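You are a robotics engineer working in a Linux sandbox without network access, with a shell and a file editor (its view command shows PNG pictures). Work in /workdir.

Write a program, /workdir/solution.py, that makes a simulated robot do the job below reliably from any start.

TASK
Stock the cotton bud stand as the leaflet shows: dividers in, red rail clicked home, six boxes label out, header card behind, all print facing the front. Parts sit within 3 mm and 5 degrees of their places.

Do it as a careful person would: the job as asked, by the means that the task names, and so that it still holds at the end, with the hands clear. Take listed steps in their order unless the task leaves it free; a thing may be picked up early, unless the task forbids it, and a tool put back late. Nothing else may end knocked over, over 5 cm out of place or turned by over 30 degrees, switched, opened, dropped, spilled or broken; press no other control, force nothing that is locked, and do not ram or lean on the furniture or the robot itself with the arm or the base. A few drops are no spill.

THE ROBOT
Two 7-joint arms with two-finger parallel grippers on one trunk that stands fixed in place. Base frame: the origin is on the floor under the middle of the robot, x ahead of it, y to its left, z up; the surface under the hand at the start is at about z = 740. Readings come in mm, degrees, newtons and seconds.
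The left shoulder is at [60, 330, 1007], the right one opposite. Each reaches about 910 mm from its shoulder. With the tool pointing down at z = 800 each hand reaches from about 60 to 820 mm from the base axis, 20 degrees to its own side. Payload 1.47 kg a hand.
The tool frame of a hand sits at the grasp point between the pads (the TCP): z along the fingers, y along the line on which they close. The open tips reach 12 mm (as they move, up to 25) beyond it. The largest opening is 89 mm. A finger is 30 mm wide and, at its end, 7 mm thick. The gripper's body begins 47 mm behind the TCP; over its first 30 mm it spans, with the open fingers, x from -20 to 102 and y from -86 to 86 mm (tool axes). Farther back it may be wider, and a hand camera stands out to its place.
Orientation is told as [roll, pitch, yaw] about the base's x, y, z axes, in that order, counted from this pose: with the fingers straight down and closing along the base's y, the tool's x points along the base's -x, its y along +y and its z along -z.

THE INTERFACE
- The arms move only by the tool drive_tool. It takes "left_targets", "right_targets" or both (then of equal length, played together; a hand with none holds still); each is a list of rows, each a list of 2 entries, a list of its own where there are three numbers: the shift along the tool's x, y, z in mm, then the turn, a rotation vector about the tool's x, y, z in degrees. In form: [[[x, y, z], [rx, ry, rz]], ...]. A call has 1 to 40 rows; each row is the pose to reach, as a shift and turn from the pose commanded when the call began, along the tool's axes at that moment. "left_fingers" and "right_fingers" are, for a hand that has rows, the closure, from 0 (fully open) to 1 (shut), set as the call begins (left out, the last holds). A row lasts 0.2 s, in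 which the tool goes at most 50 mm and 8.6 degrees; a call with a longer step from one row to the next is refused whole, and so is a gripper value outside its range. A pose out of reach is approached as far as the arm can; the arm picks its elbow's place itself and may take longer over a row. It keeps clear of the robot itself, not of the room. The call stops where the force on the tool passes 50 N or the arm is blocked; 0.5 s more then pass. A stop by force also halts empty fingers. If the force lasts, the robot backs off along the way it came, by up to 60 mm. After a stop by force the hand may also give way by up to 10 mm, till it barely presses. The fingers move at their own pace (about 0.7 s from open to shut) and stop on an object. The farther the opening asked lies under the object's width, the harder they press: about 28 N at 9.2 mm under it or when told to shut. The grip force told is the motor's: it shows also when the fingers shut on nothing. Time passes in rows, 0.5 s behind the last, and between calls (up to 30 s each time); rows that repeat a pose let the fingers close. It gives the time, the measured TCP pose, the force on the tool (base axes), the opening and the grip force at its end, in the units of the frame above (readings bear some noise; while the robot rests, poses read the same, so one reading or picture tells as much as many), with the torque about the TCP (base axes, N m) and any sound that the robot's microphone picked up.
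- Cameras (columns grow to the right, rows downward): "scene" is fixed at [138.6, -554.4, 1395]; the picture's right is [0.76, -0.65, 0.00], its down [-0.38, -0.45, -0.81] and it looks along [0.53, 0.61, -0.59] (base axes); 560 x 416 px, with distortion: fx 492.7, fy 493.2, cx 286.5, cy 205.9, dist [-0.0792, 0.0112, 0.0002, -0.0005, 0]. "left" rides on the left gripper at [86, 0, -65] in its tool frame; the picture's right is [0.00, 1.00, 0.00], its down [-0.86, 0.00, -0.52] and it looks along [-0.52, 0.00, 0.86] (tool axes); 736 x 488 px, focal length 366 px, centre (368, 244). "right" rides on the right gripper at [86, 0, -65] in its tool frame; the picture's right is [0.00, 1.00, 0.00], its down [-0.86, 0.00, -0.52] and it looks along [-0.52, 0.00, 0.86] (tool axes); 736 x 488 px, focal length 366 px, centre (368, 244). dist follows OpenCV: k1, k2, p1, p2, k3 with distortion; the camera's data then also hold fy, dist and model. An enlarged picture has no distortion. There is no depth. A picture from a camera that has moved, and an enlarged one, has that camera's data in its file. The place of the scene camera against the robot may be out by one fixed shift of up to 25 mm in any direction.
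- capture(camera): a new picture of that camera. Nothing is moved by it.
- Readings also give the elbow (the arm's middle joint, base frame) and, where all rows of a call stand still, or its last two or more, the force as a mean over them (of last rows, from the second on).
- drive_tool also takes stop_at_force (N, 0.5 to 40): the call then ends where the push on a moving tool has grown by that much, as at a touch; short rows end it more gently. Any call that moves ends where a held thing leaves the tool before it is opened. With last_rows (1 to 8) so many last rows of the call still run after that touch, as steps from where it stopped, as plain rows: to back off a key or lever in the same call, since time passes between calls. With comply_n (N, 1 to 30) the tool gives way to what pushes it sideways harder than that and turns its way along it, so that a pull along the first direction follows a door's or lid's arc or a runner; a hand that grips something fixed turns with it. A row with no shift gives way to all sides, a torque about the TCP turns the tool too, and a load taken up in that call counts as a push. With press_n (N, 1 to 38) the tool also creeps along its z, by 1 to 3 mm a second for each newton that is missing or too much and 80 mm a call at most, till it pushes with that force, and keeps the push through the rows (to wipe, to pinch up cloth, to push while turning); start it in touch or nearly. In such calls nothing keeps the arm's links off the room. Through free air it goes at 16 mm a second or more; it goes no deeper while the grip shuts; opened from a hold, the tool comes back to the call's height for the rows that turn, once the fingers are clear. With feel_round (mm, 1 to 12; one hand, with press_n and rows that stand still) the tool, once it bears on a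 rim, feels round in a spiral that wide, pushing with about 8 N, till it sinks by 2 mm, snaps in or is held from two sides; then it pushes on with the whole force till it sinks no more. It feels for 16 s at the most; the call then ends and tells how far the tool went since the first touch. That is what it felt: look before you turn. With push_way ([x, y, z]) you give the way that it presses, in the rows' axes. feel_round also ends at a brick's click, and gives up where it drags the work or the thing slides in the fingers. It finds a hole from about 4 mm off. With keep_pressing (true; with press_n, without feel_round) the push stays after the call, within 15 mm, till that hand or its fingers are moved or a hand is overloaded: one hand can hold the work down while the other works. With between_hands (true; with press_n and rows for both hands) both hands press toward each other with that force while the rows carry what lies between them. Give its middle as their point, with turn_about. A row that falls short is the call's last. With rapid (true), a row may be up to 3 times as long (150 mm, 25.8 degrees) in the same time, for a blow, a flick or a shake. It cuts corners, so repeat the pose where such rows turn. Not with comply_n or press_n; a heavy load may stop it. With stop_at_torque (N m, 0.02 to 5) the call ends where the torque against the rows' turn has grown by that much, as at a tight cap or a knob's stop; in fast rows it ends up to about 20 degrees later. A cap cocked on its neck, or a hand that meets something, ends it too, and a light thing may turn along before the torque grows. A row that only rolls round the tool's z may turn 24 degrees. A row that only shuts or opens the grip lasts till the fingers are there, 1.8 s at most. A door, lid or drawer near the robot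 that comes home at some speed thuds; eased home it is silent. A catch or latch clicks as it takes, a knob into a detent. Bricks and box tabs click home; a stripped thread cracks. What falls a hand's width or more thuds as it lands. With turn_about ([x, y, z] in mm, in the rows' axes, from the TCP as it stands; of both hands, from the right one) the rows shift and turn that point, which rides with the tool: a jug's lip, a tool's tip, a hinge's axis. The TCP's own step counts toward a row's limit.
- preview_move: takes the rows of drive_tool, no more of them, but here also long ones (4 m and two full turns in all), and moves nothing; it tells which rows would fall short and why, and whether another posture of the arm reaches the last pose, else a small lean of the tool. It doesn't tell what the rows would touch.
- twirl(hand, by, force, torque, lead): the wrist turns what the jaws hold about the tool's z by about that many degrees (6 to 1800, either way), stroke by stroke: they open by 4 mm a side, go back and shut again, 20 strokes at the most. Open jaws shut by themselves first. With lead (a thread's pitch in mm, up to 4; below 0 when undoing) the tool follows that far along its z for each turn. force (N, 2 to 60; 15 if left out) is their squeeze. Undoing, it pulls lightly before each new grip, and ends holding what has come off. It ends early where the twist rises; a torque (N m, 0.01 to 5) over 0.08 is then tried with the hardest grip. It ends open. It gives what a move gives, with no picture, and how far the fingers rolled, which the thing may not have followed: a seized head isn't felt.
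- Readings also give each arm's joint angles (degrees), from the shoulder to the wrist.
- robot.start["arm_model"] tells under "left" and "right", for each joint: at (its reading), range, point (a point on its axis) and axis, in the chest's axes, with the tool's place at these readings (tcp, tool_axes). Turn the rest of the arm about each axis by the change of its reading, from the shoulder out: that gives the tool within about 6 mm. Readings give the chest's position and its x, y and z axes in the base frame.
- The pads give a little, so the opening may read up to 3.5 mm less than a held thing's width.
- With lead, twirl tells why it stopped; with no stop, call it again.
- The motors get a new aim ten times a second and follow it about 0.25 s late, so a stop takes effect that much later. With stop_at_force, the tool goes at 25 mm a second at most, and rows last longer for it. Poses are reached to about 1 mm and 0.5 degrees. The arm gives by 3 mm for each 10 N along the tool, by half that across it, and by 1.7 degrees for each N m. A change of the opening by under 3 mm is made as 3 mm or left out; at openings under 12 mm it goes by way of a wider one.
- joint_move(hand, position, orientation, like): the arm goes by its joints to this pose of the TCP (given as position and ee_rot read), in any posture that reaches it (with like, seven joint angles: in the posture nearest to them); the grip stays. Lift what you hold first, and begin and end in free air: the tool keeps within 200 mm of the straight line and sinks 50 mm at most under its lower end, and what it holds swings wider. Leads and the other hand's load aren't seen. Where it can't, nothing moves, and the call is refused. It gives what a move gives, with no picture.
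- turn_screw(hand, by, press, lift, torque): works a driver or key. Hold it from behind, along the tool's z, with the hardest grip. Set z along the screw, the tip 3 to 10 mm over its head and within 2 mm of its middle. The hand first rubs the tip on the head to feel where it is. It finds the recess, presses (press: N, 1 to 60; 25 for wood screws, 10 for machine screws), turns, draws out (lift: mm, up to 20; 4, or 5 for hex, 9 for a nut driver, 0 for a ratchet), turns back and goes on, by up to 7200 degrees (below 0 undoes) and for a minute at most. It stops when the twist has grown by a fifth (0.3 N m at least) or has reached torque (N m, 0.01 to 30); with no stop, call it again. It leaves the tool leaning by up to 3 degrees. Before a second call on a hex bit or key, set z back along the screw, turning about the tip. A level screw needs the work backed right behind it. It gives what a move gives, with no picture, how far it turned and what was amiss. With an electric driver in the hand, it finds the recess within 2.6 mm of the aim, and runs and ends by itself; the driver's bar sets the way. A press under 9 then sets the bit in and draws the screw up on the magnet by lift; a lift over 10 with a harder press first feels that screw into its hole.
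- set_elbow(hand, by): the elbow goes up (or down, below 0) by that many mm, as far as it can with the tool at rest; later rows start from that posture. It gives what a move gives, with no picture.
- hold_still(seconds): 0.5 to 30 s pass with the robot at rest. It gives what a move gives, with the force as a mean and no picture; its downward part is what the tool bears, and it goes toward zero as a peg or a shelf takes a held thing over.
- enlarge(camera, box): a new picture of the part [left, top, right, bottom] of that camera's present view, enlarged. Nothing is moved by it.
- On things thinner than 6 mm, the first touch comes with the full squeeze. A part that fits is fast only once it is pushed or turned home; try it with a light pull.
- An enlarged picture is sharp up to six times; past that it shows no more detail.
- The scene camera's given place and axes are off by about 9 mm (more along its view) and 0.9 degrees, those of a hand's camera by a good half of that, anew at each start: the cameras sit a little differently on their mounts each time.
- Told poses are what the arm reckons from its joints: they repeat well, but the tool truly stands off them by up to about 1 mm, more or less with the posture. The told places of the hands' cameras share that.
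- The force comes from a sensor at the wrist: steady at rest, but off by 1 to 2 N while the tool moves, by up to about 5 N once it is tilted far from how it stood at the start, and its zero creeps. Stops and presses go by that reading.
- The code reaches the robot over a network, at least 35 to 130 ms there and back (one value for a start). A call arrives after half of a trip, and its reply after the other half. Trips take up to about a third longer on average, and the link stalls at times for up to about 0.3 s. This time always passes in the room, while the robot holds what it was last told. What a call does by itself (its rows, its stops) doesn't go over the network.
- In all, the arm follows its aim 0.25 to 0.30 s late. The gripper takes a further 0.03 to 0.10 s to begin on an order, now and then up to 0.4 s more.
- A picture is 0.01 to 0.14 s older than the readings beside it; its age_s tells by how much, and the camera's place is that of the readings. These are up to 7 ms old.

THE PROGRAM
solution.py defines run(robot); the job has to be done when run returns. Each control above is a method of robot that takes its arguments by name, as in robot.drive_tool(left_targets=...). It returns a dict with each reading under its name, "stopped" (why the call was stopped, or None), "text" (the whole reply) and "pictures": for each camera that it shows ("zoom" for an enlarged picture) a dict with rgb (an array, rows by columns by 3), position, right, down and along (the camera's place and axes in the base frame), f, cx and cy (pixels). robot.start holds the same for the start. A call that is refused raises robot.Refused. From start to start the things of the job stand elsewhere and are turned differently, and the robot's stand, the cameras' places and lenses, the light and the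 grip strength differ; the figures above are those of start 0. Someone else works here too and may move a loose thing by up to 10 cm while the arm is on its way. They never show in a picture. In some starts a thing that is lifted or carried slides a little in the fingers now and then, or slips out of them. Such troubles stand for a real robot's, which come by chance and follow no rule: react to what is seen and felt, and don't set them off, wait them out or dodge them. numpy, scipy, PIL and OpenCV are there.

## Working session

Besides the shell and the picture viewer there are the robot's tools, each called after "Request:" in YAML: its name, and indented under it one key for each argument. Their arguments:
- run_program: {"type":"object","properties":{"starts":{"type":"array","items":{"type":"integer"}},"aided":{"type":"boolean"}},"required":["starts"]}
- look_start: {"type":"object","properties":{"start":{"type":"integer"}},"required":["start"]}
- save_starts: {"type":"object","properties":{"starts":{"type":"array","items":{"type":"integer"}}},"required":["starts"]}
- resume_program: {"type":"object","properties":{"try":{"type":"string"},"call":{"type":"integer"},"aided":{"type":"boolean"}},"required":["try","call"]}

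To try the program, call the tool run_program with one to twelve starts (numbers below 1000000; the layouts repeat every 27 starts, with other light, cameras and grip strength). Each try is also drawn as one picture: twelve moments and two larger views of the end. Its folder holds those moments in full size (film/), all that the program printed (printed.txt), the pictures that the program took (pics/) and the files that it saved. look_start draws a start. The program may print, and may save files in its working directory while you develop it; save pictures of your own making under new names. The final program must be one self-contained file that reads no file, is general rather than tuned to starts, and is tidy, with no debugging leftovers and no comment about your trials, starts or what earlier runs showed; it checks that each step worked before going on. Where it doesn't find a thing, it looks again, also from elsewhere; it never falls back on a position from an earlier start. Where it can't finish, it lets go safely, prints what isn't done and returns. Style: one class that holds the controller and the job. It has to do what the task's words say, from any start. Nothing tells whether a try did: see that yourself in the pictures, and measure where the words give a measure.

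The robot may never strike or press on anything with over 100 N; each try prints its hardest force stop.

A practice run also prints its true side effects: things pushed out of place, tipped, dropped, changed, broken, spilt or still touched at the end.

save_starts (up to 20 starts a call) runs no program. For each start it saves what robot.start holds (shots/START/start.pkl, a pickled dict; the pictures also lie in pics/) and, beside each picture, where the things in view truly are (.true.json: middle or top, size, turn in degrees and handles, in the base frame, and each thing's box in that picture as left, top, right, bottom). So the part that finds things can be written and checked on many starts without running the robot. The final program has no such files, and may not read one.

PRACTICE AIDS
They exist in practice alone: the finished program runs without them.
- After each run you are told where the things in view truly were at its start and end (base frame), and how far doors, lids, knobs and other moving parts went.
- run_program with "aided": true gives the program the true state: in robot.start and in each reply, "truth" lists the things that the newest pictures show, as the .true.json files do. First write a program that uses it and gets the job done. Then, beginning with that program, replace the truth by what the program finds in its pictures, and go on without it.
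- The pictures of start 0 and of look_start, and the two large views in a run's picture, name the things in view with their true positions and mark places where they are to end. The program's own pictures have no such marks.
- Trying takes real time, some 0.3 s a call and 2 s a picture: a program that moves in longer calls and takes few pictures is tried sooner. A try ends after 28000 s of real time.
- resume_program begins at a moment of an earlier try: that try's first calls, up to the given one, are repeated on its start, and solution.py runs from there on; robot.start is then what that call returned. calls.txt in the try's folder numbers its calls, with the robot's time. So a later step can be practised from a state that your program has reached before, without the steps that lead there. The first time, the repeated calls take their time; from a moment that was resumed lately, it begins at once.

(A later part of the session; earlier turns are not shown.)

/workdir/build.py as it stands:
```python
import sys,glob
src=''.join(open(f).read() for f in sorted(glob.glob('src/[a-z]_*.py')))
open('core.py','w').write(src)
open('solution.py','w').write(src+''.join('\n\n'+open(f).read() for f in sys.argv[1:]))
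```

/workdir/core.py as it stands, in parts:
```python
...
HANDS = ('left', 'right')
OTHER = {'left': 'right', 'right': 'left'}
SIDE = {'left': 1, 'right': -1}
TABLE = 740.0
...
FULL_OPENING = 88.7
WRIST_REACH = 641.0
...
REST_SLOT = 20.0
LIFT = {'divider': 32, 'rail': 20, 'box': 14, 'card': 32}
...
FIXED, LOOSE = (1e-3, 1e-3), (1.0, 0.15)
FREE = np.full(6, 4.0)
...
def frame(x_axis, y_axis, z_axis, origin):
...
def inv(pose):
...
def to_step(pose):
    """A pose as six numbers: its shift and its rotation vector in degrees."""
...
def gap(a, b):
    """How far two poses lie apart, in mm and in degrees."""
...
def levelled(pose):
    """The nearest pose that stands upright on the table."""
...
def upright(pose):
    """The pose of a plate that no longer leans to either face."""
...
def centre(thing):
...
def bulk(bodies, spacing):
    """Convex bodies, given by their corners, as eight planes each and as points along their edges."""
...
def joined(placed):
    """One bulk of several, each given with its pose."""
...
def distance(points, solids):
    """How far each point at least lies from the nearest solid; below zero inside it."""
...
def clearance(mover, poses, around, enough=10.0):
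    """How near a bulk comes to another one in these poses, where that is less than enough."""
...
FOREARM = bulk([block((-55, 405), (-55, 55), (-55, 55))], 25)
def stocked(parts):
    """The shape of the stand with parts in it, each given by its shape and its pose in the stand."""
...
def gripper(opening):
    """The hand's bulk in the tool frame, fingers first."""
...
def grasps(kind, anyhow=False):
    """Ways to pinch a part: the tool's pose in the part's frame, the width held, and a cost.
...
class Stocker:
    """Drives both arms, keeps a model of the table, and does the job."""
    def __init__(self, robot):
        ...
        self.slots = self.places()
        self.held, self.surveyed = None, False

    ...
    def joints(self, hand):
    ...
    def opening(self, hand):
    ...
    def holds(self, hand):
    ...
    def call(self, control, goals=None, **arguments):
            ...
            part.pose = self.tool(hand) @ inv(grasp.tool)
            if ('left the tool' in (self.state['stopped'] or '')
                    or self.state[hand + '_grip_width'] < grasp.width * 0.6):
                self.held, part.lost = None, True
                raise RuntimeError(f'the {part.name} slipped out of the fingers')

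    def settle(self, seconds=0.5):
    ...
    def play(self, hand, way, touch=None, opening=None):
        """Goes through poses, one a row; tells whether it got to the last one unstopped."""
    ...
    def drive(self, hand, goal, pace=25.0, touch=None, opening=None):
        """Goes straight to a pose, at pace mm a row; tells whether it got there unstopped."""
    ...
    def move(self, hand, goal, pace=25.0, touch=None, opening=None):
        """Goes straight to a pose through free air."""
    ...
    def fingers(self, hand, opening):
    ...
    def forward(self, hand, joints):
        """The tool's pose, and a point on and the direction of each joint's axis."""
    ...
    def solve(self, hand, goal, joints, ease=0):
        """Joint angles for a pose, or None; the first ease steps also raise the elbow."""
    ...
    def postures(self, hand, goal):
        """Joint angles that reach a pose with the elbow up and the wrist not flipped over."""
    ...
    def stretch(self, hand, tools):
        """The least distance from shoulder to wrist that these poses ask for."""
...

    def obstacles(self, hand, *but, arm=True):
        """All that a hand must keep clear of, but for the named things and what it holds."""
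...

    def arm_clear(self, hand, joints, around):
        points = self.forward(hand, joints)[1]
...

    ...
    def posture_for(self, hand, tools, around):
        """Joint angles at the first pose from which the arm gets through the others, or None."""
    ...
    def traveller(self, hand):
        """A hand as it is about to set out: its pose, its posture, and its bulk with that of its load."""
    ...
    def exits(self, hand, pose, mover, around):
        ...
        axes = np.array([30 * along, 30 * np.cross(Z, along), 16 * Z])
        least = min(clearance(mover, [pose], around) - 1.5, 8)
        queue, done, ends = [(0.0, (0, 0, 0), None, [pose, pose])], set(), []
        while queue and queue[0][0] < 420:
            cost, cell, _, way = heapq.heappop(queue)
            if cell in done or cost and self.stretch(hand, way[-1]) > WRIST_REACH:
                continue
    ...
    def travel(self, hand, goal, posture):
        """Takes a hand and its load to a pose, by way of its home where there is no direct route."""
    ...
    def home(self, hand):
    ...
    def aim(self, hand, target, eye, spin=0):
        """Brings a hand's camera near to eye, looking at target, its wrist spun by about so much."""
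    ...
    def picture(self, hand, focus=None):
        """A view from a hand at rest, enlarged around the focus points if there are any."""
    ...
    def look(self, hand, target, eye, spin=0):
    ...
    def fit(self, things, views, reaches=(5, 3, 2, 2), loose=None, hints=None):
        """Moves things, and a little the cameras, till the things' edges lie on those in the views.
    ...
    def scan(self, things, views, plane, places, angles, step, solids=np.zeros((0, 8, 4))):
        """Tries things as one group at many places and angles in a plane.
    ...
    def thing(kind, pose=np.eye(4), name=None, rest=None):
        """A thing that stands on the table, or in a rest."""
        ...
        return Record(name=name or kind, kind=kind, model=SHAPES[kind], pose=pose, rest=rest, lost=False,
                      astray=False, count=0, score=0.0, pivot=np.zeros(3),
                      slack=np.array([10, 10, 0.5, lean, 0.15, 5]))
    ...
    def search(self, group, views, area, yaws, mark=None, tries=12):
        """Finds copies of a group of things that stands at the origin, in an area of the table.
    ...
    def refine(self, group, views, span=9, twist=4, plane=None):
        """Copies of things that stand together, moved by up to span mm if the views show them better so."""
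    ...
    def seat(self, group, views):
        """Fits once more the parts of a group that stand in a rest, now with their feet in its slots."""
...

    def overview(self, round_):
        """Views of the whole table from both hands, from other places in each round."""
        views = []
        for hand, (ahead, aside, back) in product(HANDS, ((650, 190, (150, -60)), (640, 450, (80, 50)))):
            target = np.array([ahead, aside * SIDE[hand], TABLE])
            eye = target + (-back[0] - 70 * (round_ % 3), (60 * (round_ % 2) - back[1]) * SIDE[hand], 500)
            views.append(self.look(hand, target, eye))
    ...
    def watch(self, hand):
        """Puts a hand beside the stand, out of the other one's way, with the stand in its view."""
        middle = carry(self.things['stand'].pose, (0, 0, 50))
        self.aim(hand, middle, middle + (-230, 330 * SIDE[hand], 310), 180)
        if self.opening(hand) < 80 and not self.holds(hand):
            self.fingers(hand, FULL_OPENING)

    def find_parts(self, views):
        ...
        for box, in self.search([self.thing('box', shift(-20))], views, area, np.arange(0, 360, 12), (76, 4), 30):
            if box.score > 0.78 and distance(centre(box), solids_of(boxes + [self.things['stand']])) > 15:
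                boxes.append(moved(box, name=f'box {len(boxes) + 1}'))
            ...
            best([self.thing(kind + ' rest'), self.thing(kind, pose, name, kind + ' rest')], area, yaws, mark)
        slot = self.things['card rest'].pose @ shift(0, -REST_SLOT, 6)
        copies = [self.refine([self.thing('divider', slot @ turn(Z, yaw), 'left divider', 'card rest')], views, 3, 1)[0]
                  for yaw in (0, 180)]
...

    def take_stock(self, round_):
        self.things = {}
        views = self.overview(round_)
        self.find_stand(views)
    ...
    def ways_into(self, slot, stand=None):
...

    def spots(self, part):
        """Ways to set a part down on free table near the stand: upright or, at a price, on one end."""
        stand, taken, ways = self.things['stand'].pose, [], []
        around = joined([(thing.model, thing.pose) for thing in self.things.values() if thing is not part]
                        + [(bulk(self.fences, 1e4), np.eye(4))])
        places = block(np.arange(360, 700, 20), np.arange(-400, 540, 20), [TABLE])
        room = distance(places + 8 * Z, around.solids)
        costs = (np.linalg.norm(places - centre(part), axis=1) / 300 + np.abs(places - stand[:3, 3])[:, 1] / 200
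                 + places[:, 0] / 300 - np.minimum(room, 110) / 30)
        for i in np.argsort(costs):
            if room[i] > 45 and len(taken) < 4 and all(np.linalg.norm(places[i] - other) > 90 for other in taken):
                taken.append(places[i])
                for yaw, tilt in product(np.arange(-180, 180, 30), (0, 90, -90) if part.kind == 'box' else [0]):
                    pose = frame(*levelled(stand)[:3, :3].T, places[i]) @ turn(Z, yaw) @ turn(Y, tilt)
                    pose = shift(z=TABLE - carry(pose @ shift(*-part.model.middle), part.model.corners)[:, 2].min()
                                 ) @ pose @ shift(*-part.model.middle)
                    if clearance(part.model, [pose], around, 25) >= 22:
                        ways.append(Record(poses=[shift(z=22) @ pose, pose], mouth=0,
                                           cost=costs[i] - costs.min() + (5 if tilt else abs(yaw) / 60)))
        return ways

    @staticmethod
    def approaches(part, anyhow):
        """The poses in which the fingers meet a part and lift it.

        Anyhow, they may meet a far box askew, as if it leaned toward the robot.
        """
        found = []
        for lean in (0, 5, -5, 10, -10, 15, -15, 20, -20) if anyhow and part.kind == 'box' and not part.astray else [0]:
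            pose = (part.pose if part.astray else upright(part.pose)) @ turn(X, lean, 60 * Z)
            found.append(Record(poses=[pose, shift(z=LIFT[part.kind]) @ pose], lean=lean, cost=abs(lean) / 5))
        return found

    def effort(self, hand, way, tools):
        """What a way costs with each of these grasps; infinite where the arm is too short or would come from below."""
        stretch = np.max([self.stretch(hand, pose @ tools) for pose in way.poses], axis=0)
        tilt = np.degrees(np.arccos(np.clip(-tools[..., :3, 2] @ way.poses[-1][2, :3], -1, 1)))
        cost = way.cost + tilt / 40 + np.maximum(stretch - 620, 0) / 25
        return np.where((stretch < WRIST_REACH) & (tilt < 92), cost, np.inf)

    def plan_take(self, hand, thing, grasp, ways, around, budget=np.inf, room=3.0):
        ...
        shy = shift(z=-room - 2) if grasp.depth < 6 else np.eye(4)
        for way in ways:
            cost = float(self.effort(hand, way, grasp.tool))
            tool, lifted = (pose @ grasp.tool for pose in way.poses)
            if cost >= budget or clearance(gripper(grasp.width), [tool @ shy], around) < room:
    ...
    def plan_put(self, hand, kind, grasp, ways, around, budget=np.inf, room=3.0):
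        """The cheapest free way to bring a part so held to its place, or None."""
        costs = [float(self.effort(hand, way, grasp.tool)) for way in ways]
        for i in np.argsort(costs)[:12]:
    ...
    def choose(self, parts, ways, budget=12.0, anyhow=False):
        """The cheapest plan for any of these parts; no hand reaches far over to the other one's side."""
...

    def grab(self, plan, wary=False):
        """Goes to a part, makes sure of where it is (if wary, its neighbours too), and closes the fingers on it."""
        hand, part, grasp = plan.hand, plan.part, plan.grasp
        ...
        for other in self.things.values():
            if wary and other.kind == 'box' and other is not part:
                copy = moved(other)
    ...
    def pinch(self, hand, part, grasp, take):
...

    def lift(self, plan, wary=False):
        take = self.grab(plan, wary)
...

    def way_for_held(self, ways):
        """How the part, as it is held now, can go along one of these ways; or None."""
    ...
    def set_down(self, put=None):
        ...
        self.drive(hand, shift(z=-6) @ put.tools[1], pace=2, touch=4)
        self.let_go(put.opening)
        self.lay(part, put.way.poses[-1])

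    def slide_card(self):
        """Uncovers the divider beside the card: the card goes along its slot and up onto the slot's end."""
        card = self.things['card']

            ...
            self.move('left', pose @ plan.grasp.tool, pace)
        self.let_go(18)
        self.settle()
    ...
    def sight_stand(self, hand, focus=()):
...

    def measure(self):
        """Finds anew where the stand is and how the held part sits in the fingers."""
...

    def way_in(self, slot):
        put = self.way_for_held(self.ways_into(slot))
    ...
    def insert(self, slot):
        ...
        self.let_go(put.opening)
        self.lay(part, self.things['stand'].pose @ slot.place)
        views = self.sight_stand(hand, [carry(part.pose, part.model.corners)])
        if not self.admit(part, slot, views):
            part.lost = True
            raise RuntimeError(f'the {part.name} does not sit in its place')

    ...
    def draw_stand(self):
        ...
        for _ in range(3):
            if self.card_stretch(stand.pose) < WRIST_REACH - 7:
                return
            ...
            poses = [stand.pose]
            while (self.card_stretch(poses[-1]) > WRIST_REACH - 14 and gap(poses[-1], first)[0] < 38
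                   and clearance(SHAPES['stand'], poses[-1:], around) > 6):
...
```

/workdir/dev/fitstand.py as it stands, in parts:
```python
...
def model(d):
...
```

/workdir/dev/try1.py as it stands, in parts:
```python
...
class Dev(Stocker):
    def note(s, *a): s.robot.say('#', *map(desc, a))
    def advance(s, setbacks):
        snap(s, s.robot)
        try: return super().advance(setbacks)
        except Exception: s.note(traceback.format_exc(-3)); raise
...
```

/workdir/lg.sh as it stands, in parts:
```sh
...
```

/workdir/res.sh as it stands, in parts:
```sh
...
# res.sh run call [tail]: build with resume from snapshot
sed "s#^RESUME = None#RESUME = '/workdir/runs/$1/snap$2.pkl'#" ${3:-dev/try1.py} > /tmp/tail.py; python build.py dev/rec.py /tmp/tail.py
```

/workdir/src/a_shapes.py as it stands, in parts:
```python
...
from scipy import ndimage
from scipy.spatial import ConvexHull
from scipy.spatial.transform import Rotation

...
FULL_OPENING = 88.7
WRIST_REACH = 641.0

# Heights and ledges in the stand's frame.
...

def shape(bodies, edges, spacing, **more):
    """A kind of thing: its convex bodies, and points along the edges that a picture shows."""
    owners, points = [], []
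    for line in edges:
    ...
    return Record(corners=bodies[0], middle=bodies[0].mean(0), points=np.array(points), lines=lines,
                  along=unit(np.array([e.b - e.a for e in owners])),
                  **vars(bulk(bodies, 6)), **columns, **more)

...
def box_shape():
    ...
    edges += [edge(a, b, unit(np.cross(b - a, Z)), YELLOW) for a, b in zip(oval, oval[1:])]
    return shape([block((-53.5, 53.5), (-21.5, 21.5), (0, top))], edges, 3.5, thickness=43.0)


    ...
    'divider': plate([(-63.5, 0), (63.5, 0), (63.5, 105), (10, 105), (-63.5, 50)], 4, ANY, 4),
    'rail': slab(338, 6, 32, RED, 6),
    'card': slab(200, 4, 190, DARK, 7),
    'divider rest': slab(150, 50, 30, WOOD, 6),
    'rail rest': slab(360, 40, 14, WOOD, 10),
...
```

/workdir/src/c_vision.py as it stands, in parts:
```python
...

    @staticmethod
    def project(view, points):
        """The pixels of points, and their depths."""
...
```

```bash
cd /workdir; W=250 ./lg.sh 032_start33 374 400 | grep '#' | cut -c1-250 | head -20; export OMP_NUM_THREADS=1 OPENBLAS_NUM_THREADS=1; ls runs/032_start33/ | tr '\n' ' '; cat > t.py <<'E'
from dev.off import *
s,K=restore('032_start33','032_start33/snap395.pkl')
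s.state=K[393][2]
h=s.held.hand;print(to_step(s.held.grasp.tool),s.held.grasp.depth)
around=s.obstacles(h,arm=False);W=s.ways_into(s.slots[-1])
tools=[p@s.held.grasp.tool for p in W[0].poses]
print([round(float(s.stretch(h,t)),1) for t in tools]); print([round(clearance(gripper(4),[t],around),1) for t in tools])
put=s.plan_put(h,'card',s.held.grasp,W,around,room=1);print(put is not None)
if put: print(s.posture_for(h,put.tools,around), [np.degrees(j).round() for j in s.postures(h,put.tools[0])]); print([round(float(s.stretch(h,t)),1) for t in put.tools])
E
python t.py
```

```text
380 # close look [card [619.6 554.7 771.3] [-0.6 -15.7 13.3] s=0.95 n=89] [card rest [519.4 510.5 740.1] [0. -0. 13.4] s=0.91 n=51]
390 # stand 14 [stand [652.4 107. 739.8] [0.2 -0. -95.8] s=0.82 n=2886] [0.13 -0.03 -0.27 0.03 -0.03 -0.12]
390 # measured [stand [652.2 107. 739.9] [0.1 -0.1 -95.8] s=0.98 n=2970] [card [724. 99.9 904.6] [12.5 -1.2 -95.5] s=0.89 n=125] [-1.94 1.19 -0.14 0.33 1.01 -0.11]
395 # stand 14 [stand [652.3 106.7 740. ] [0.1 -0. -95.7] s=0.81 n=2644] [-0.32 0.38 -0.88 0.05 -0. -0.12]
395 # measured [stand [652.1 106.7 740.1] [0.1 -0. -95.7] s=0.98 n=2970] [card [724.3 97.9 813.3] [0.7 -1.6 -95.8] s=0.90 n=119] [-0.97 1.94 0.88 0.58 0.56 0.03]
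395 # Traceback (most recent call last):
396 # Traceback (most recent call last):
397 # Traceback (most recent call last):
398 # Traceback (most recent call last):
399 # Traceback (most recent call last):
calls.pkl calls.txt film film.png log.txt pics printed.txt snap0.pkl snap129.pkl snap166.pkl snap206.pkl snap232.pkl snap260.pkl snap289.pkl snap318.pkl snap370.pkl snap396.pkl snap397.pkl snap398.pkl snap399.pkl snap45.pkl snap76.pkl solution.py Traceback (most recent call last):
  File "/workdir/t.py", line 2, in <module>
    s,K=restore('032_start33','032_start33/snap395.pkl')
        ~~~~~~~^^^^^^^^^^^^^^^^^^^^^^^^^^^^^^^^^^^^^^^^^
  File "/workdir/dev/off.py", line 32, in restore
    C=calls('runs/'+d);D=pickle.load(open('runs/'+snapfile,'rb'));s=Stocker(Record(start=D.pop('start0'),Refused=ValueError));vars(s).update(D)
                                     ~~~~^^^^^^^^^^^^^^^^^^^^^^^
FileNotFoundError: [Errno 2] No such file or directory: 'runs/032_start33/snap395.pkl'
```

```bash
cd /workdir; export OMP_NUM_THREADS=1 OPENBLAS_NUM_THREADS=1; sed -i 's/snap395/snap396/' t.py; python t.py; python - <<'E'
from dev.off import *
s,K=restore('032_start33','032_start33/snap396.pkl')
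print(shots(K,370))
ims=[]
for a,b in ((389,390),(394,395)):
    ims.append(np.hstack([cv2.resize(rgb(s,view_at(s,K,n)),(600,398)) for n in (a,b)]))
cv2.imwrite('/tmp/m.png',np.vstack(ims))
E
```

```text
[ -6.7   -0.38 172.92 175.35   0.41  36.58] 42
[593.0, 641.9, 639.9, 639.7, 640.4, 633.6]
[10.0, 10.0, 10.0, 10.0, 10.0, 10.0]
False
[370, 380, 389, 390, 394, 395]
```

View /tmp/m.png

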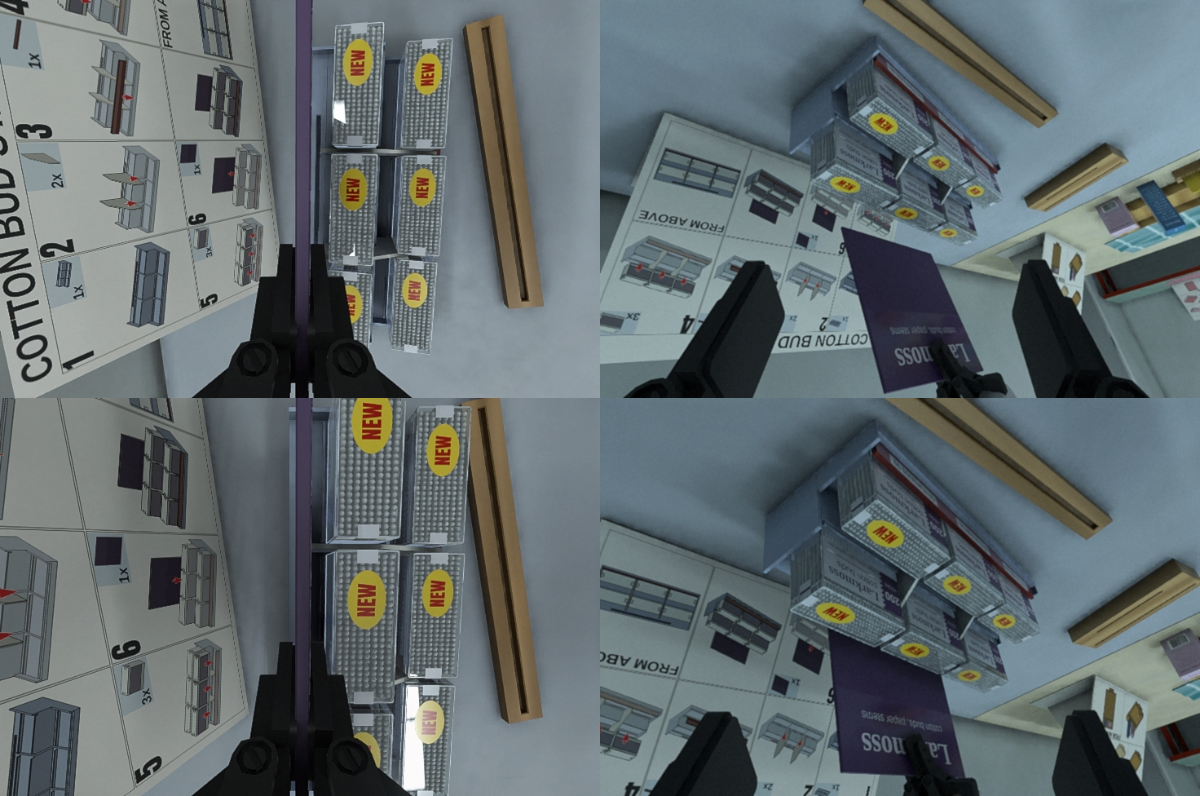

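```bash
cd /workdir; python - <<'E'
import glob,re,numpy as np
for d in sorted(glob.glob('runs/0[23]*_start*')):
    if int(d[5:8])<23: continue
    try: L=open(d+'/log.txt').read().split('\n')
    except: continue
    out=[];n=0
    for l in L:
        if '# measured' in l:
            m=re.findall(r'\[([^\[\]]*)\]\s*$',l)
            try: v=np.array(m[0].split(),float)
            except: continue
            n+=1
            if np.linalg.norm(v[:3])>3.5 or np.linalg.norm(v[3:])>2.5: out.append((l.split()[0],re.findall(r'\] \[([a-z 0-9]+?) \[',l)[-1][:12],v[[0,2,4]].round(0).tolist()))
    print(d[5:],n,out,'SLIP' if any('slipped' in l or 'left the tool' in l for l in L) else '', 'MOVED' if any('not where it was' in l for l in L) else '')
E
```

```text
023_start0 0 [] SLIP 
024_start0 0 [] SLIP 
025_start0 0 []  
026_start0 8 []  MOVED
027_start0 1 []  
028_start0 2 []  
029_start1 23 [('115', 'left divider', [4.0, 1.0, 0.0])]  
029_start14 10 [('116', 'left divider', [1.0, -1.0, 3.0])]  
029_start2 13 [('204', 'box 4', [-5.0, -2.0, 0.0]), ('212', 'box 4', [5.0, 2.0, -0.0])]  
029_start3 7 [('64', 'right divide', [-3.0, -3.0, 4.0]), ('117', 'left divider', [4.0, 1.0, 0.0])]  MOVED
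029_start5 2 []  
029_start8 0 []  
030_start3 19 [('378', 'box 1', [-1.0, -14.0, -0.0]), ('406', 'card', [-4.0, -1.0, 1.0])]  MOVED
030_start5 18 [('61', 'right divide', [-1.0, -2.0, 3.0]), ('196', 'box 1', [-0.0, -6.0, -0.0]), ('220', 'box 5', [-0.0, -4.0, -0.0])]  
031_start10 6 [('116', 'left divider', [4.0, 1.0, -0.0])] SLIP 
031_start19 1 [('302', 'box 6', [27.0, 3.0, -3.0])] SLIP 
031_start21 1 [('60', 'right divide', [14.0, -24.0, -0.0])] SLIP MOVED
031_start4 0 []  
031_start7 6 [] SLIP MOVED
031_start9 0 []  
032_start11 14 [('376', 'card', [-4.0, -1.0, 2.0])]  
032_start12 14 [('120', 'left divider', [4.0, 1.0, 0.0])] SLIP 
032_start13 16 [('117', 'left divider', [3.0, 1.0, -0.0]), ('385', 'card', [-5.0, -6.0, 2.0])]  
032_start15 14 []  MOVED
032_start18 0 []  
032_start22 15 [('169', 'rail', [11.0, 1.0, -4.0])] SLIP 
032_start33 14 [('110', 'left divider', [4.0, 1.0, 0.0])]  
032_start48 14 [('129', 'left divider', [3.0, 1.0, 0.0]), ('293', 'box 2', [-0.0, -6.0, 0.0]), ('411', 'card', [-12.0, -6.0, 5.0])]  
```

```bash
cd /workdir; for d in 032_start12 032_start22; do grep -n "left the tool\|slipped" runs/$d/log.txt | cut -c1-330; done; python - <<'E'
from dev.off import *
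for d in ('032_start12','032_start22'):
    s,K=fresh(d)
    for n,(name,kw,r) in K.items():
        if isinstance(r,dict) and 'left the tool' in (r.get('stopped') or ''): print(d,n,name,{k:(v if 'targets' not in k else len(v)) for k,v in kw.items()},r['stopped'])
E
W=200 ./lg.sh 032_start22 160 185 | cut -c1-220
```

```text
394:323   drive_tool right t 610.9 [777.6, -124.9, 798.5] [-9.9, -0.1, 95.6] q [16, 63, 0, 51, -2, 57, 102] F [-0.8, 0.0, -0.3] w 46.4 0.6 stopped in row 3 (right hand): the held thing left the tool; the comma 
411:337   drive_tool right t 591.1 [789.3, -152.1, 797.5] [-10.0, -0.1, 116.7] q [12, 65, 2, 47, 1, 58, 76] F [-0.1, 0.1, -0.4] w 46.7 0.5 stopped in row 2 (right hand): the held thing left the tool; the comma 
032_start12 323 drive_tool {'right_targets': 3, 'right_fingers': 0.4767669443623279} stopped in row 3 (right hand): the held thing left the tool; the commanded pose is now the measured one
032_start22 337 drive_tool {'right_targets': 3, 'right_fingers': 0.4767669443623279} stopped in row 2 (right hand): the held thing left the tool; the commanded pose is now the measured one
160 dr left t 269.5 [619.1, 90.7, 812.3] [0.2, 3.8, 93.3] F [0.1, -0.4, 0.2] w 6.1 26.9 
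161 dr left t 271.1 [618.7, 90.5, 804.8] [0.2, 3.8, 93.3] F [0.2, 0.0, 0.0] w 6.1 27.4 
162 dr left t 274.3 [618.2, 97.7, 805.2] [0.2, 3.9, 93.3] F [0.4, -0.1, -0.4] w 6.1 27.2 
163 dr left t 276.0 [618.7, 96.2, 803.0] [0.1, 2.6, 93.1] F [0.1, -0.2, 1.2] w 6.1 26.8 stopped in row 6 (left hand): TOUCH
163 # rub 19.31
164 dr left t 281.6 [617.8, 97.1, 801.8] [0.0, 2.2, 93.1] F [0.6, 1.1, 2.9] w 6.1 27.2 
165 dr left t 283.3 [617.9, 95.9, 799.5] [0.1, 0.8, 93.1] F [0.1, 0.0, 2.3] w 6.1 27.5 stopped in row 6 (left hand): TOUCH
165 # stopped 11.81 [-3.41 -0.42 12.81 -0.04 -0.65 -0.09]
166 dr left t 284.7 [617.6, 97.1, 811.4] [0.1, -0.3, 93.0] F [0.2, 0.1, -0.2] w 6.1 27.2 
169 # stand 14 [stand [688.9 96.2 740.2] [0. 0. -86.7] s=0.91 n=615] [-0.03 -0.06 0.48 -0.12 -0.05 0.05]
169 # measured [stand [688.8 96. 740.3] [0. 0. -86.7] s=0.99 n=2940] [rail [618.5 86.6 772.2] [0.1 -3.2 -86.9] s=0.77 n=149] [10.68 0.03 1.36 0.06 -3.69 -0.03]
170 dr left t 287.3 [617.9, 98.9, 810.6] [-0.2, -0.7, 93.5] F [0.0, -0.3, -0.2] w 6.1 27.3 
171 dr left t 288.1 [618.9, 98.5, 810.1] [-0.2, -0.7, 93.5] F [0.1, -0.2, -0.3] w 6.1 27.4 
172 dr left t 288.9 [619.1, 97.1, 810.2] [-0.2, -0.7, 93.5] F [0.0, 0.2, -0.7] w 6.1 27.0 
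173 dr left t 289.7 [618.1, 97.6, 811.0] [-0.2, -0.7, 93.5] F [0.0, 0.1, -0.4] w 6.1 26.7 
174 dr left t 290.5 [619.6, 98.3, 810.8] [-0.2, -0.7, 93.6] F [0.1, 0.0, -0.1] w 6.1 27.1 
175 dr left t 292.2 [619.6, 97.8, 803.7] [-0.2, -0.7, 93.6] F [0.3, 0.1, -0.3] w 6.1 27.2 
176 dr left t 295.4 [618.4, 103.6, 804.0] [0.1, -0.5, 93.3] F [0.5, -3.4, 0.2] w 6.1 27.3 
177 dr left t 297.8 [619.0, 101.8, 791.9] [0.2, -4.4, 93.2] F [-0.7, -2.9, 0.9] w 6.1 27.3 
178 dr left t 299.1 [618.6, 101.2, 789.3] [0.2, -4.3, 93.2] F [-0.4, -3.2, -0.1] w 6.1 27.8 stopped in row 4 (left hand): TOUCH
178 # stopped 2.05 [-1.66 0.59 2.94 -0.03 0.79 0.02]
179 dr left t 302.5 [618.4, 100.7, 786.8] [0.2, -3.9, 93.2] F [-0.7, -2.9, 0.7] w 6.1 27.0 stopped in row 14 (left hand): TOUCH
180 dr left t 304.2 [618.4, 100.7, 786.8] [0.0, -3.9, 93.2] F [-0.8, -2.8, 0.6] w 6.1 27.6 stopped in row 6 (left hand): TOUCH
181 dr left t 305.6 [619.0, 102.6, 786.5] [0.2, -4.6, 93.3] F [0.2, 0.0, 0.4] w 19.9 0.2 
182 dr left t 307.6 [619.4, 100.0, 815.7] [0.2, -4.5, 93.3] F [0.1, 0.0, 0.2] w 19.9 0.1 
185 # stand 14 [stand [689. 96.1 740.1] [0.1 0. -86.8] s=0.89 n=678] [-0.15 -0.35 0.63 -0.15 -0.06 0.06]
185 # check [rail [618.8 92.2 746.2] [-0.3 0. -86.6] s=0.87 n=153] [-0.23 -0.08 0.36 -0.39 -0.03 0.11]
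185 # plan box 5 left 1.61 42 43 [-2.74 0. 57.5 179.56 0. 12.56]
```

```bash
cd /workdir; cp -r src old/src_032; python - <<'E'
def sub(f,a,b,n=1):
    s=open('src/'+f).read()
    assert s.count(a)>=1,(f,a)
    assert n!=1 or s.count(a)==1,(f,a,s.count(a))
    open('src/'+f,'w').write(s.replace(a,b))
A='a_shapes.py'
sub(A,"from scipy.spatial import ConvexHull\n","from scipy.spatial import ConvexHull, KDTree\n")
sub(A,"WRIST_REACH = 641.0\n","WRIST_REACH, UTMOST_REACH = 641.0, 647.0\n")
sub(A,'''def shape(bodies, edges, spacing, **more):
    """A kind of thing: its convex bodies, and points along the edges that a picture shows."""
''','''def imprint(points, beside, normal, colour):
    """Print on a face: at its points there is more of a colour than at those moved beside them."""
    return Record(points=np.vstack([points, points + beside]), normal=normal, colour=colour)


def shape(bodies, edges, spacing, prints=(), **more):
    """A kind of thing: its convex bodies, its print, and points along the edges that a picture shows."""
''')
sub(A,"""along=unit(np.array([e.b - e.a for e in owners])),
""","""along=unit(np.array([e.b - e.a for e in owners])), prints=prints,
""")
sub(A,"""    return shape([block((-53.5, 53.5), (-21.5, 21.5), (0, top))], edges, 3.5, thickness=43.0)
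""","""    prints = [imprint(block(np.arange(8, 33, 3), np.arange(-8, 9, 4), [top]), -40 * X, Z, YELLOW),
              imprint(block(np.arange(-48, -27, 3), [-21.5], np.arange(19, 61, 4)), 76 * X, -Y, DARK),
              imprint(block(np.arange(-41, -14, 2), [21.5], np.arange(32, 45, 4)), 56 * X, Y, DARK)]
    return shape([block((-53.5, 53.5), (-21.5, 21.5), (0, top))], edges, 3.5, prints, thickness=43.0)
""")
sub(A,"""    'rail': slab(338, 6, 32, RED, 6),
    'card': slab(200, 4, 190, DARK, 7),
""","""    'rail': slab(338, 6, 32, RED, 6, prints=[
        imprint(block(x + np.arange(-32, 33, 4), [-3], (20, 23, 26)), -15 * Z, -Y, GREY) for x in (-112, 0, 112)]),
    'card': slab(200, 4, 190, DARK, 7, prints=[
        imprint(block(np.arange(-70, 71, 2), [-2], (157, 160, 163)), -130 * Z, -Y, GREY)]),
""")
C='c_vision.py'
sub(C,'''    @staticmethod
    def edge_maps(''','''    def printed(self, thing, views):
        """Above zero if the views show a thing's print where it should be, below zero if it is missing."""
        total, solids = 0.0, np.vstack([self.screens([thing]), solids_of([thing])])
        for view, mark in product(views, thing.model.prints):
            points, eye = carry(thing.pose, mark.points), view.camera[:3, 3]
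            pixels = self.project(view, points)[0]
            shown = self.framed(view, pixels) & ~hidden(points, eye, np.vstack([solids, view.hands]))
            shown = shown.reshape(2, -1).all(0)
            if shown.any() and unit(eye - points[0]) @ thing.pose[:3, :3] @ mark.normal > 0.2:
                u, v = pixels.reshape(2, -1, 2)[:, shown].round().astype(int).T
                on, off = view.image[v, u].mean(0)
                contrast = (on - off) @ mark.colour / (0.1 + (on + off).mean() / 2)
                total += shown.mean() * (np.clip(contrast / 0.14, 0, 2) - 1)
        return total

    def right_way_round(self, thing, views, doubt=0.8):
        """A thing's pose, turned over if its print speaks for that by more than the doubt."""
        poses = [thing.pose @ turn(axis, 180, thing.model.middle) for axis in (0 * X, Z, X, Y)]
        return poses[np.argmax([self.printed(moved(thing, pose=pose), views) - doubt * (pose is not poses[0])
                                for pose in poses])]

    @staticmethod
    def edge_maps(''')
E
python build.py; export OMP_NUM_THREADS=1 OPENBLAS_NUM_THREADS=1; cat > t.py <<'E'
from dev.off import *
import re
def ev(s,t,V): return np.array([s.printed(moved(t,pose=t.pose@turn(a,180,t.model.middle)),V) for a in (0*X,Z,X,Y)])
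for run in sys.argv[1:]:
    snaps=sorted(int(f.split('snap')[1][:-4]) for f in glob.glob(f'runs/{run}/snap*.pkl'))
    for k in snaps:
        s,K=restore(run,f'{run}/snap{k}.pkl')
        if s.surveyed: break
    for t in s.things.values(): t.model=SHAPES[t.kind]
    N=shots(K,0,k);V=[view_at(s,K,n) for n in (N[:4] if len(N)==12 else N[-4:])]
    print(run,'survey',*[f'{t.name} {ev(s,t,V)}' for t in s.things.values() if t.kind in('rail','card')], 'boxes',np.array([(lambda e:e[0]-e[1:].max())(ev(s,t,V)) for t in s.things.values() if t.kind=='box']))
    out=[]
    for l in open(f'runs/{run}/log.txt'):
        if '# measured' in l:
            n=int(l.split()[0]);m=re.findall(r'\[([a-z 0-9]+?) \[([^\]]*)\] \[([^\]]*)\]',l)[-1]
            kind='divider' if 'divider' in m[0] else m[0].split()[0]
            if kind=='divider': continue
            P=shift(*map(float,m[1].split()));P[:3,:3]=Rotation.from_euler('xyz',list(map(float,m[2].split())),degrees=True).as_matrix()
            D=pickle.load(open(f'runs/{run}/snap{max(j for j in snaps if j<n)}.pkl','rb'));s.things=D['things']
            t=s.thing(kind,P,m[0]);e=ev(s,t,[view_at(s,K,n-1),view_at(s,K,n)]);out.append(f'{kind[0]} {e[0]:.1f}/{e[1:].max():.1f}')
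    print('   held',' '.join(out))
E
python t.py 032_start11 032_start12 032_start13 032_start15 032_start22 032_start33 032_start48 030_start3 030_start5
```

```text
032_start11 survey rail [0. 0. 0. 0.] card [ 1.69  0.    0.   -1.69] boxes [3.65 1.98 6.29 1.96 2.83 2.88]
   held r 1.2/0.0 r 1.2/0.0 b 1.3/0.0 b 1.3/0.0 b 1.2/0.0 b 2.0/0.0 b 2.1/-0.0 b 2.4/0.1 c 0.6/0.0 c 0.0/0.0
032_start12 survey rail [ 0.   -0.03  0.    0.  ] card [ 1.  0.  0. -1.] boxes [1.   2.   4.61 3.06 3.   2.  ]
   held r 1.1/0.0 r 1.2/0.0 b 0.8/0.0 b 1.0/0.0 b 0.5/-0.1 b 2.1/-0.1 b 2.4/0.3 b 2.4/-0.4 c 0.6/0.0 c 0.0/0.0
032_start13 survey rail [0. 0. 0. 0.] card [ 0.68  0.    0.   -0.68] boxes [4.16 2.55 4.64 0.51 1.93 2.66]
   held r 1.2/0.0 r 1.2/0.0 b 1.4/0.0 b 0.7/0.0 b 0.8/0.0 b 2.2/0.4 b 2.2/-0.1 b 2.2/0.0 c 0.7/0.0 c 0.0/0.0 c 0.0/0.0 c 0.0/0.0
032_start15 survey rail [0. 0. 0. 0.] card [ 1.62  0.    0.   -0.62] boxes [1.13 1.14 3.75 2.   4.04 5.4 ]
   held r 1.2/0.0 r 1.2/0.0 b 1.2/0.2 b 0.9/0.0 b 0.7/0.0 b 1.9/-0.1 b 2.0/0.0 b 1.7/0.0 c 0.7/0.0 c 0.0/0.0
032_start22 survey rail [0. 0. 0. 0.] card [ 1.96  0.    0.   -0.96] boxes [2.35 3.27 3.85 3.   2.   2.26]
   held r 1.2/0.0 r 1.2/0.0 r 1.4/0.0 b 1.4/0.0 b 1.4/0.0 b 1.0/0.0 b 2.0/0.0 b 2.1/-0.1 b 1.6/-0.3 c 0.6/0.0 c 0.0/0.0
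032_start33 survey rail [0. 0. 0. 0.] card [ 0.97  0.    0.   -0.97] boxes [1.44 4.2  2.92 2.   2.33 2.92]
   held r 1.2/0.0 r 1.2/0.0 b 0.8/0.0 b 0.9/0.0 b 2.1/0.0 b 2.0/0.2 b 1.9/0.1 b 2.2/-0.4 c 0.5/0.0 c 0.0/0.0
032_start48 survey rail [ 1.55  0.    0.   -3.12] card [1. 0. 0. 0.] boxes [1.33 2.81 5.46 5.12 2.37 6.02]
   held r 1.2/0.0 r 1.2/0.0 b 0.8/0.0 b 1.3/0.0 b 1.1/0.0 b 2.1/-0.4 b 2.3/-0.4 b 2.3/0.1 c 1.0/0.0 c 0.0/0.0
030_start3 survey rail [ 0.    0.07 -0.16  0.  ] card [1. 0. 0. 0.] boxes [6.16 4.13 2.   1.24 0.88 1.16]
   held r 1.2/0.0 r 1.2/0.0 b 0.6/0.0 b 0.8/0.0 b 0.5/0.0 b 1.9/0.0 b 1.6/0.0 b 2.3/-0.1 c 0.6/0.0 c 0.0/0.0 c 0.0/0.0 c 0.0/0.0 c 0.0/0.0 c 0.0/0.0
030_start5 survey rail [0. 0. 0. 0.] card [ 1.  0.  0. -1.] boxes [1.   3.   3.03 4.   1.19 3.36]
   held r 1.2/0.0 r 1.2/0.0 b 1.3/0.0 b 1.7/0.0 b 1.8/0.0 b 1.8/0.0 b 1.9/0.3 b 2.0/0.0 b 2.0/0.3 b 2.0/0.3 b 2.0/0.0 b 2.2/0.2 c 0.5/0.0 c 0.0/0.0
```

```bash
cd /workdir; cat > dev/sub.py <<'E'
def sub(f,a,b,n=1):
    import glob
    f=glob.glob('src/'+f+'_*.py')[0];s=open(f).read()
    assert s.count(a)>=1,(f,a)
    assert n!=1 or s.count(a)==1,(f,a,s.count(a))
    open(f,'w').write(s.replace(a,b))
def between(f,a,b,new):
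    import glob
    f=glob.glob('src/'+f+'_*.py')[0];s=open(f).read();i=s.index(a);j=s.index(b,i) if b else len(s)
    open(f,'w').write(s[:i]+new+s[j:])
E
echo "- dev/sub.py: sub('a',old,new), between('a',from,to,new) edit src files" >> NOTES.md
python - <<'E'
from dev.sub import *
sub('c','views, doubt=0.8)','views, doubt=0.45)')
# ---- motion
sub('b',"self.held, self.surveyed = None, False","self.held, self.surveyed, self.setbacks = None, False, 0")
sub('b',"""            if ('left the tool' in (self.state['stopped'] or '')
                    or self.state[hand + '_grip_width'] < grasp.width * 0.6):
                self.held, part.lost = None, True
""","""            if (f'({hand} hand): the held thing left' in (self.state['stopped'] or '')
                    or self.state[hand + '_grip_width'] < grasp.width * 0.6):
                self.lay(part, part.pose)
                self.held, part.lost = None, True
""")
between('b',"    def obstacles(","    def arm_clear(",'''    def limb(self, hand, joints, opening):
        """The bulk of a forearm and its hand in a posture."""
        tool, points, _ = self.forward(hand, joints)
        along = unit(points[4] - points[3])
        across = unit(np.cross(along, X + Y / 3 + Z / 7))
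        return joined([(FOREARM, frame(along, across, np.cross(along, across), points[3])), (gripper(opening), tool)])

    def obstacles(self, hand, *but, arm=True):
        """All that a hand must keep clear of, but for the named things and what it holds."""
        but += (self.held.part.name,) if self.holds(hand) else ()
        placed = [(thing.model, thing.pose) for thing in self.things.values()
                  if thing.name not in but and not thing.lost]
        placed.append((bulk([block((150, 1500), (-1500, 1500), (0, TABLE))] + self.fences, 1e4), np.eye(4)))
        if arm:
            other = OTHER[hand]
            limb = self.limb(other, self.joints(other), self.opening(other))
            placed.append((limb, self.tool(other) @ inv(self.forward(other, self.joints(other))[0])))
        return joined(placed)

''')
sub('b',"if cell in done or cost and self.stretch(hand, way[-1]) > WRIST_REACH:","if cell in done or cost and self.stretch(hand, way[-1]) > farthest:")
sub('b',"""        least = min(clearance(mover, [pose], around) - 1.5, 8)
""","""        least, farthest = min(clearance(mover, [pose], around) - 1.5, 8), max(self.stretch(hand, pose), WRIST_REACH)
""")
# ---- finding
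sub('d',"""        middle = carry(self.things['stand'].pose, (0, 0, 50))
        self.aim(hand, middle, middle + (-230, 330 * SIDE[hand], 310), 180)
""","""        middle = carry(self.things['stand'].pose, (0, 0, 50))
        back, aside, up = ((230, 330, 310), (290, 290, 270), (170, 350, 350))[self.setbacks // 2 % 3]
        self.aim(hand, middle, middle + (-back, aside * SIDE[hand], up), 180)
""")
sub('d',"if box.score > 0.78 and","if box.score > 0.65 and")
sub('d',"""        slot = self.things['card rest'].pose @ shift(0, -REST_SLOT, 6)
""","""            self.things[name].pose = self.right_way_round(self.things[name], views)
        slot = self.things['card rest'].pose @ shift(0, -REST_SLOT, 6)
""")
sub('d',"""    def overview(self, round_):
        \"\"\"Views of the whole table from both hands, from other places in each round.\"\"\"
""","""    def overview(self):
        \"\"\"Views of the whole table from both hands, from other places after each setback.\"\"\"
""")
sub('d',"(-back[0] - 70 * (round_ % 3), (60 * (round_ % 2) - back[1]) * SIDE[hand], 500)","(-back[0] - 70 * (self.setbacks % 3), (60 * (self.setbacks % 2) - back[1]) * SIDE[hand], 500)")
sub('d',"def take_stock(self, round_):","def take_stock(self):")
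sub('d',"self.overview(round_)","self.overview()")
sub('d',"astray=False, count=0,","astray=False, sought=0, count=0,")
# ---- planning
between('e',"    def spots(","    def effort(",'''    def spots(self, part):
        """Ways to set a part down on free table near the stand: a box upright or on one end, a plate leaning low."""
        stand, taken, ways = self.things['stand'].pose, [], []
        stances = {(0, 0): 0, (0, 90): 5, (0, -90): 5} if part.kind == 'box' else {
            (lean, tilt): 4 - abs(lean) / 20 for lean in (-80, -50, 0, 50, 80) for tilt in (0, 90, 180, 270)}
        around = joined([(thing.model, thing.pose) for thing in self.things.values() if thing is not part]
                        + [(bulk(self.fences, 1e4), np.eye(4))])
        places = block(np.arange(360, 700, 20), np.arange(-400, 540, 20), [TABLE])
        room = distance(places + 8 * Z, around.solids)
        costs = (np.linalg.norm(places - centre(part), axis=1) / 300 + np.abs(places - stand[:3, 3])[:, 1] / 200
                 + places[:, 0] / 300 - np.minimum(room, 110) / 30)
        for i in np.argsort(costs):
            if room[i] > 45 and len(taken) < 4 and all(np.linalg.norm(places[i] - other) > 90 for other in taken):
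                taken.append(places[i])
                for yaw, ((lean, tilt), price) in product(np.arange(-180, 180, 30), stances.items()):
                    pose = frame(*levelled(stand)[:3, :3].T, places[i]) @ turn(Z, yaw) @ turn(X, lean) @ turn(Y, tilt)
                    pose = pose @ shift(*-part.model.middle)
                    pose = shift(z=TABLE - carry(pose, part.model.corners)[:, 2].min()) @ pose
                    if clearance(part.model, [pose], around, 25) >= 22:
                        ways.append(Record(poses=[shift(z=22) @ pose, pose], mouth=0,
                                           cost=costs[i] - costs.min() + (price or abs(yaw) / 60)))
        return ways

    def approaches(self, part, anyhow):
        """The poses in which the fingers meet a part and lift it, clear of the stand if it is in there.

        Anyhow, they may meet a far box askew, as if it leaned toward the robot.
        """
        found, rise, stand = [], LIFT[part.kind], joined([(SHAPES['stand'], self.things['stand'].pose)])
        while part.astray and rise < 70 and clearance(part.model, [shift(z=rise) @ part.pose], stand) < 0:
            rise += 10
        for lean in (0, 5, -5, 10, -10, 15, -15, 20, -20) if anyhow and part.kind == 'box' and not part.astray else [0]:
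            pose = (part.pose if part.astray else upright(part.pose)) @ turn(X, lean, 60 * Z)
            found.append(Record(poses=[pose, shift(z=rise) @ pose], lean=lean, cost=abs(lean) / 5))
        return found

''')
sub('e',"def effort(self, hand, way, tools):","def effort(self, hand, way, tools, reach=WRIST_REACH):")
sub('e',"(stretch < WRIST_REACH) & (tilt < 92)","(stretch < reach) & (tilt < 92)")
sub('e',"            cost = float(self.effort(hand, way, grasp.tool))\n","            cost = float(self.effort(hand, way, grasp.tool, UTMOST_REACH))\n")
sub('e',"costs = [float(self.effort(hand, way, grasp.tool)) for way in ways]","costs = [float(self.effort(hand, way, grasp.tool, UTMOST_REACH)) for way in ways]")
sub('e',"""        for way in ways:
            putting[taking < budget] = np.minimum(putting[taking < budget], self.effort(hand, way, tools[taking < budget]))
""","""        near = taking < budget
        for way in ways:
            putting[near] = np.minimum(putting[near], self.effort(hand, way, tools[near]))
""")
# ---- hands
sub('f',"""    def grab(self, plan, wary=False):
        \"\"\"Goes to a part, makes sure of where it is (if wary, its neighbours too), and closes the fingers on it.\"\"\"""","""    def grab(self, plan):
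        \"\"\"Goes to a part, makes sure of where it and its neighbours are, and closes the fingers on it.\"\"\"""")
sub('f',"if wary and other.kind == 'box' and other is not part:","if other.kind == 'box' and other is not part and self.setbacks < 3:")
between('f',"    def lift(","    def way_for_held(",'''    def lift(self, plan):
        take = self.grab(plan)
        plan.part.rest = None
        self.move(plan.hand, take.tools[2], pace=5, touch=15 if plan.part.astray else None)

    def let_go(self, held, opening):
        if self.held is held:
            self.held = None
        self.fingers(held.hand, opening)
        self.move(held.hand, self.aimed[held.hand] @ shift(z=-held.grasp.depth - 14), pace=5)

''')
sub('f',"""        self.let_go(put.opening)
        self.lay(part, put.way.poses[-1])
""","""        self.lay(part, put.way.poses[-1])
        self.let_go(self.held, put.opening)
""")
sub('f',"self.let_go(18)","self.let_go(self.held, 18)")
between('f',"    def measure(","    def way_in(",'''    def regard(self, views):
        """Finds how the held part sits in the fingers; the first view is the holding hand's."""
        tool, part, grasp = self.tool(self.held.hand), self.held.part, self.held.grasp
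        closing = np.abs(grasp.tool[:3, 1])
        loose = moved(part, pivot=grasp.tool[:3, 3], slack=np.r_[5 - 4.7 * closing, 0.2 + 3.8 * closing])
        for span, twist in ((24, 16), (50, 60)):
            held, = self.refine([loose], views, span, twist, tool @ turn(X, 90))
            self.fit([held], views, (3, 2, 2), [FIXED, (0.3, 0.05)])
            self.note('measured', self.things['stand'], held, to_step(inv(part.pose) @ held.pose))
            if held.score > 0.55:
                part.pose = self.right_way_round(held, views)
                self.held.grasp = Record(**dict(vars(grasp), tool=inv(part.pose) @ tool))
                return
        raise RuntimeError(f'the {part.name} is not to be seen in the hand')

    def measure(self):
        """Finds anew where the stand is and how the held part sits in the fingers."""
        part = self.held.part
        self.regard(self.sight_stand(self.held.hand, [carry(part.pose, part.model.corners)]))

''')
sub('f',"""        self.let_go(put.opening)
        self.lay(part, self.things['stand'].pose @ slot.place)
        views = self.sight_stand(hand, [carry(part.pose, part.model.corners)])
        if not self.admit(part, slot, views):
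            part.lost = True
""","""        self.lay(part, self.things['stand'].pose @ slot.place)
        slot.part = part
        self.let_go(self.held, put.opening)
        if not self.admit(slot, self.sight_stand(hand, [carry(part.pose, part.model.corners)])):
""")
sub('f',"< WRIST_REACH - 7:","< WRIST_REACH - 11:")
sub('f',"> WRIST_REACH - 14 and","> WRIST_REACH - 16 and")
E
cat > src/g_mending.py <<'E'

    # ---- Finding what was moved or fell ----

    def lay(self, part, pose):
        """Notes where a part was let go or found, away from its rest."""
        standing = part.kind == 'box' and pose[2, 2] > 0.998 and abs(pose[2, 3] - TABLE) < 3
        vars(part).update(vars(self.thing(part.kind, pose, part.name)))
        if not standing:
            vars(part).update(astray=True, pivot=part.model.middle, slack=FREE)

    def back_off(self):
        """Lets things come to rest, and raises a hand that is down among them."""
        self.settle(1.5)
        for hand in HANDS:
            self.aimed[hand] = self.tool(hand)
            mover, around = self.traveller(hand).bulk, self.obstacles(hand)
            if self.tool(hand)[2, 3] < TABLE + 230:
                for way in (60 * Z, -40 * self.tool(hand)[:3, 2]):
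                    tools = between(self.tool(hand), shift(*way) @ self.tool(hand), 10, 5)
                    if clearance(mover, tools, around) > min(clearance(mover, [self.tool(hand)], around) - 1.5, 3):
                        self.play(hand, tools, touch=8)
                        break

    def circle(self, target, round_):
        """Views of a place from all sides that the nearer free hand gets to."""
        hand = 'left' if target[1] > self.things['stand'].pose[1, 3] - 60 else 'right'
        hand = OTHER[hand] if self.holds(hand) else hand
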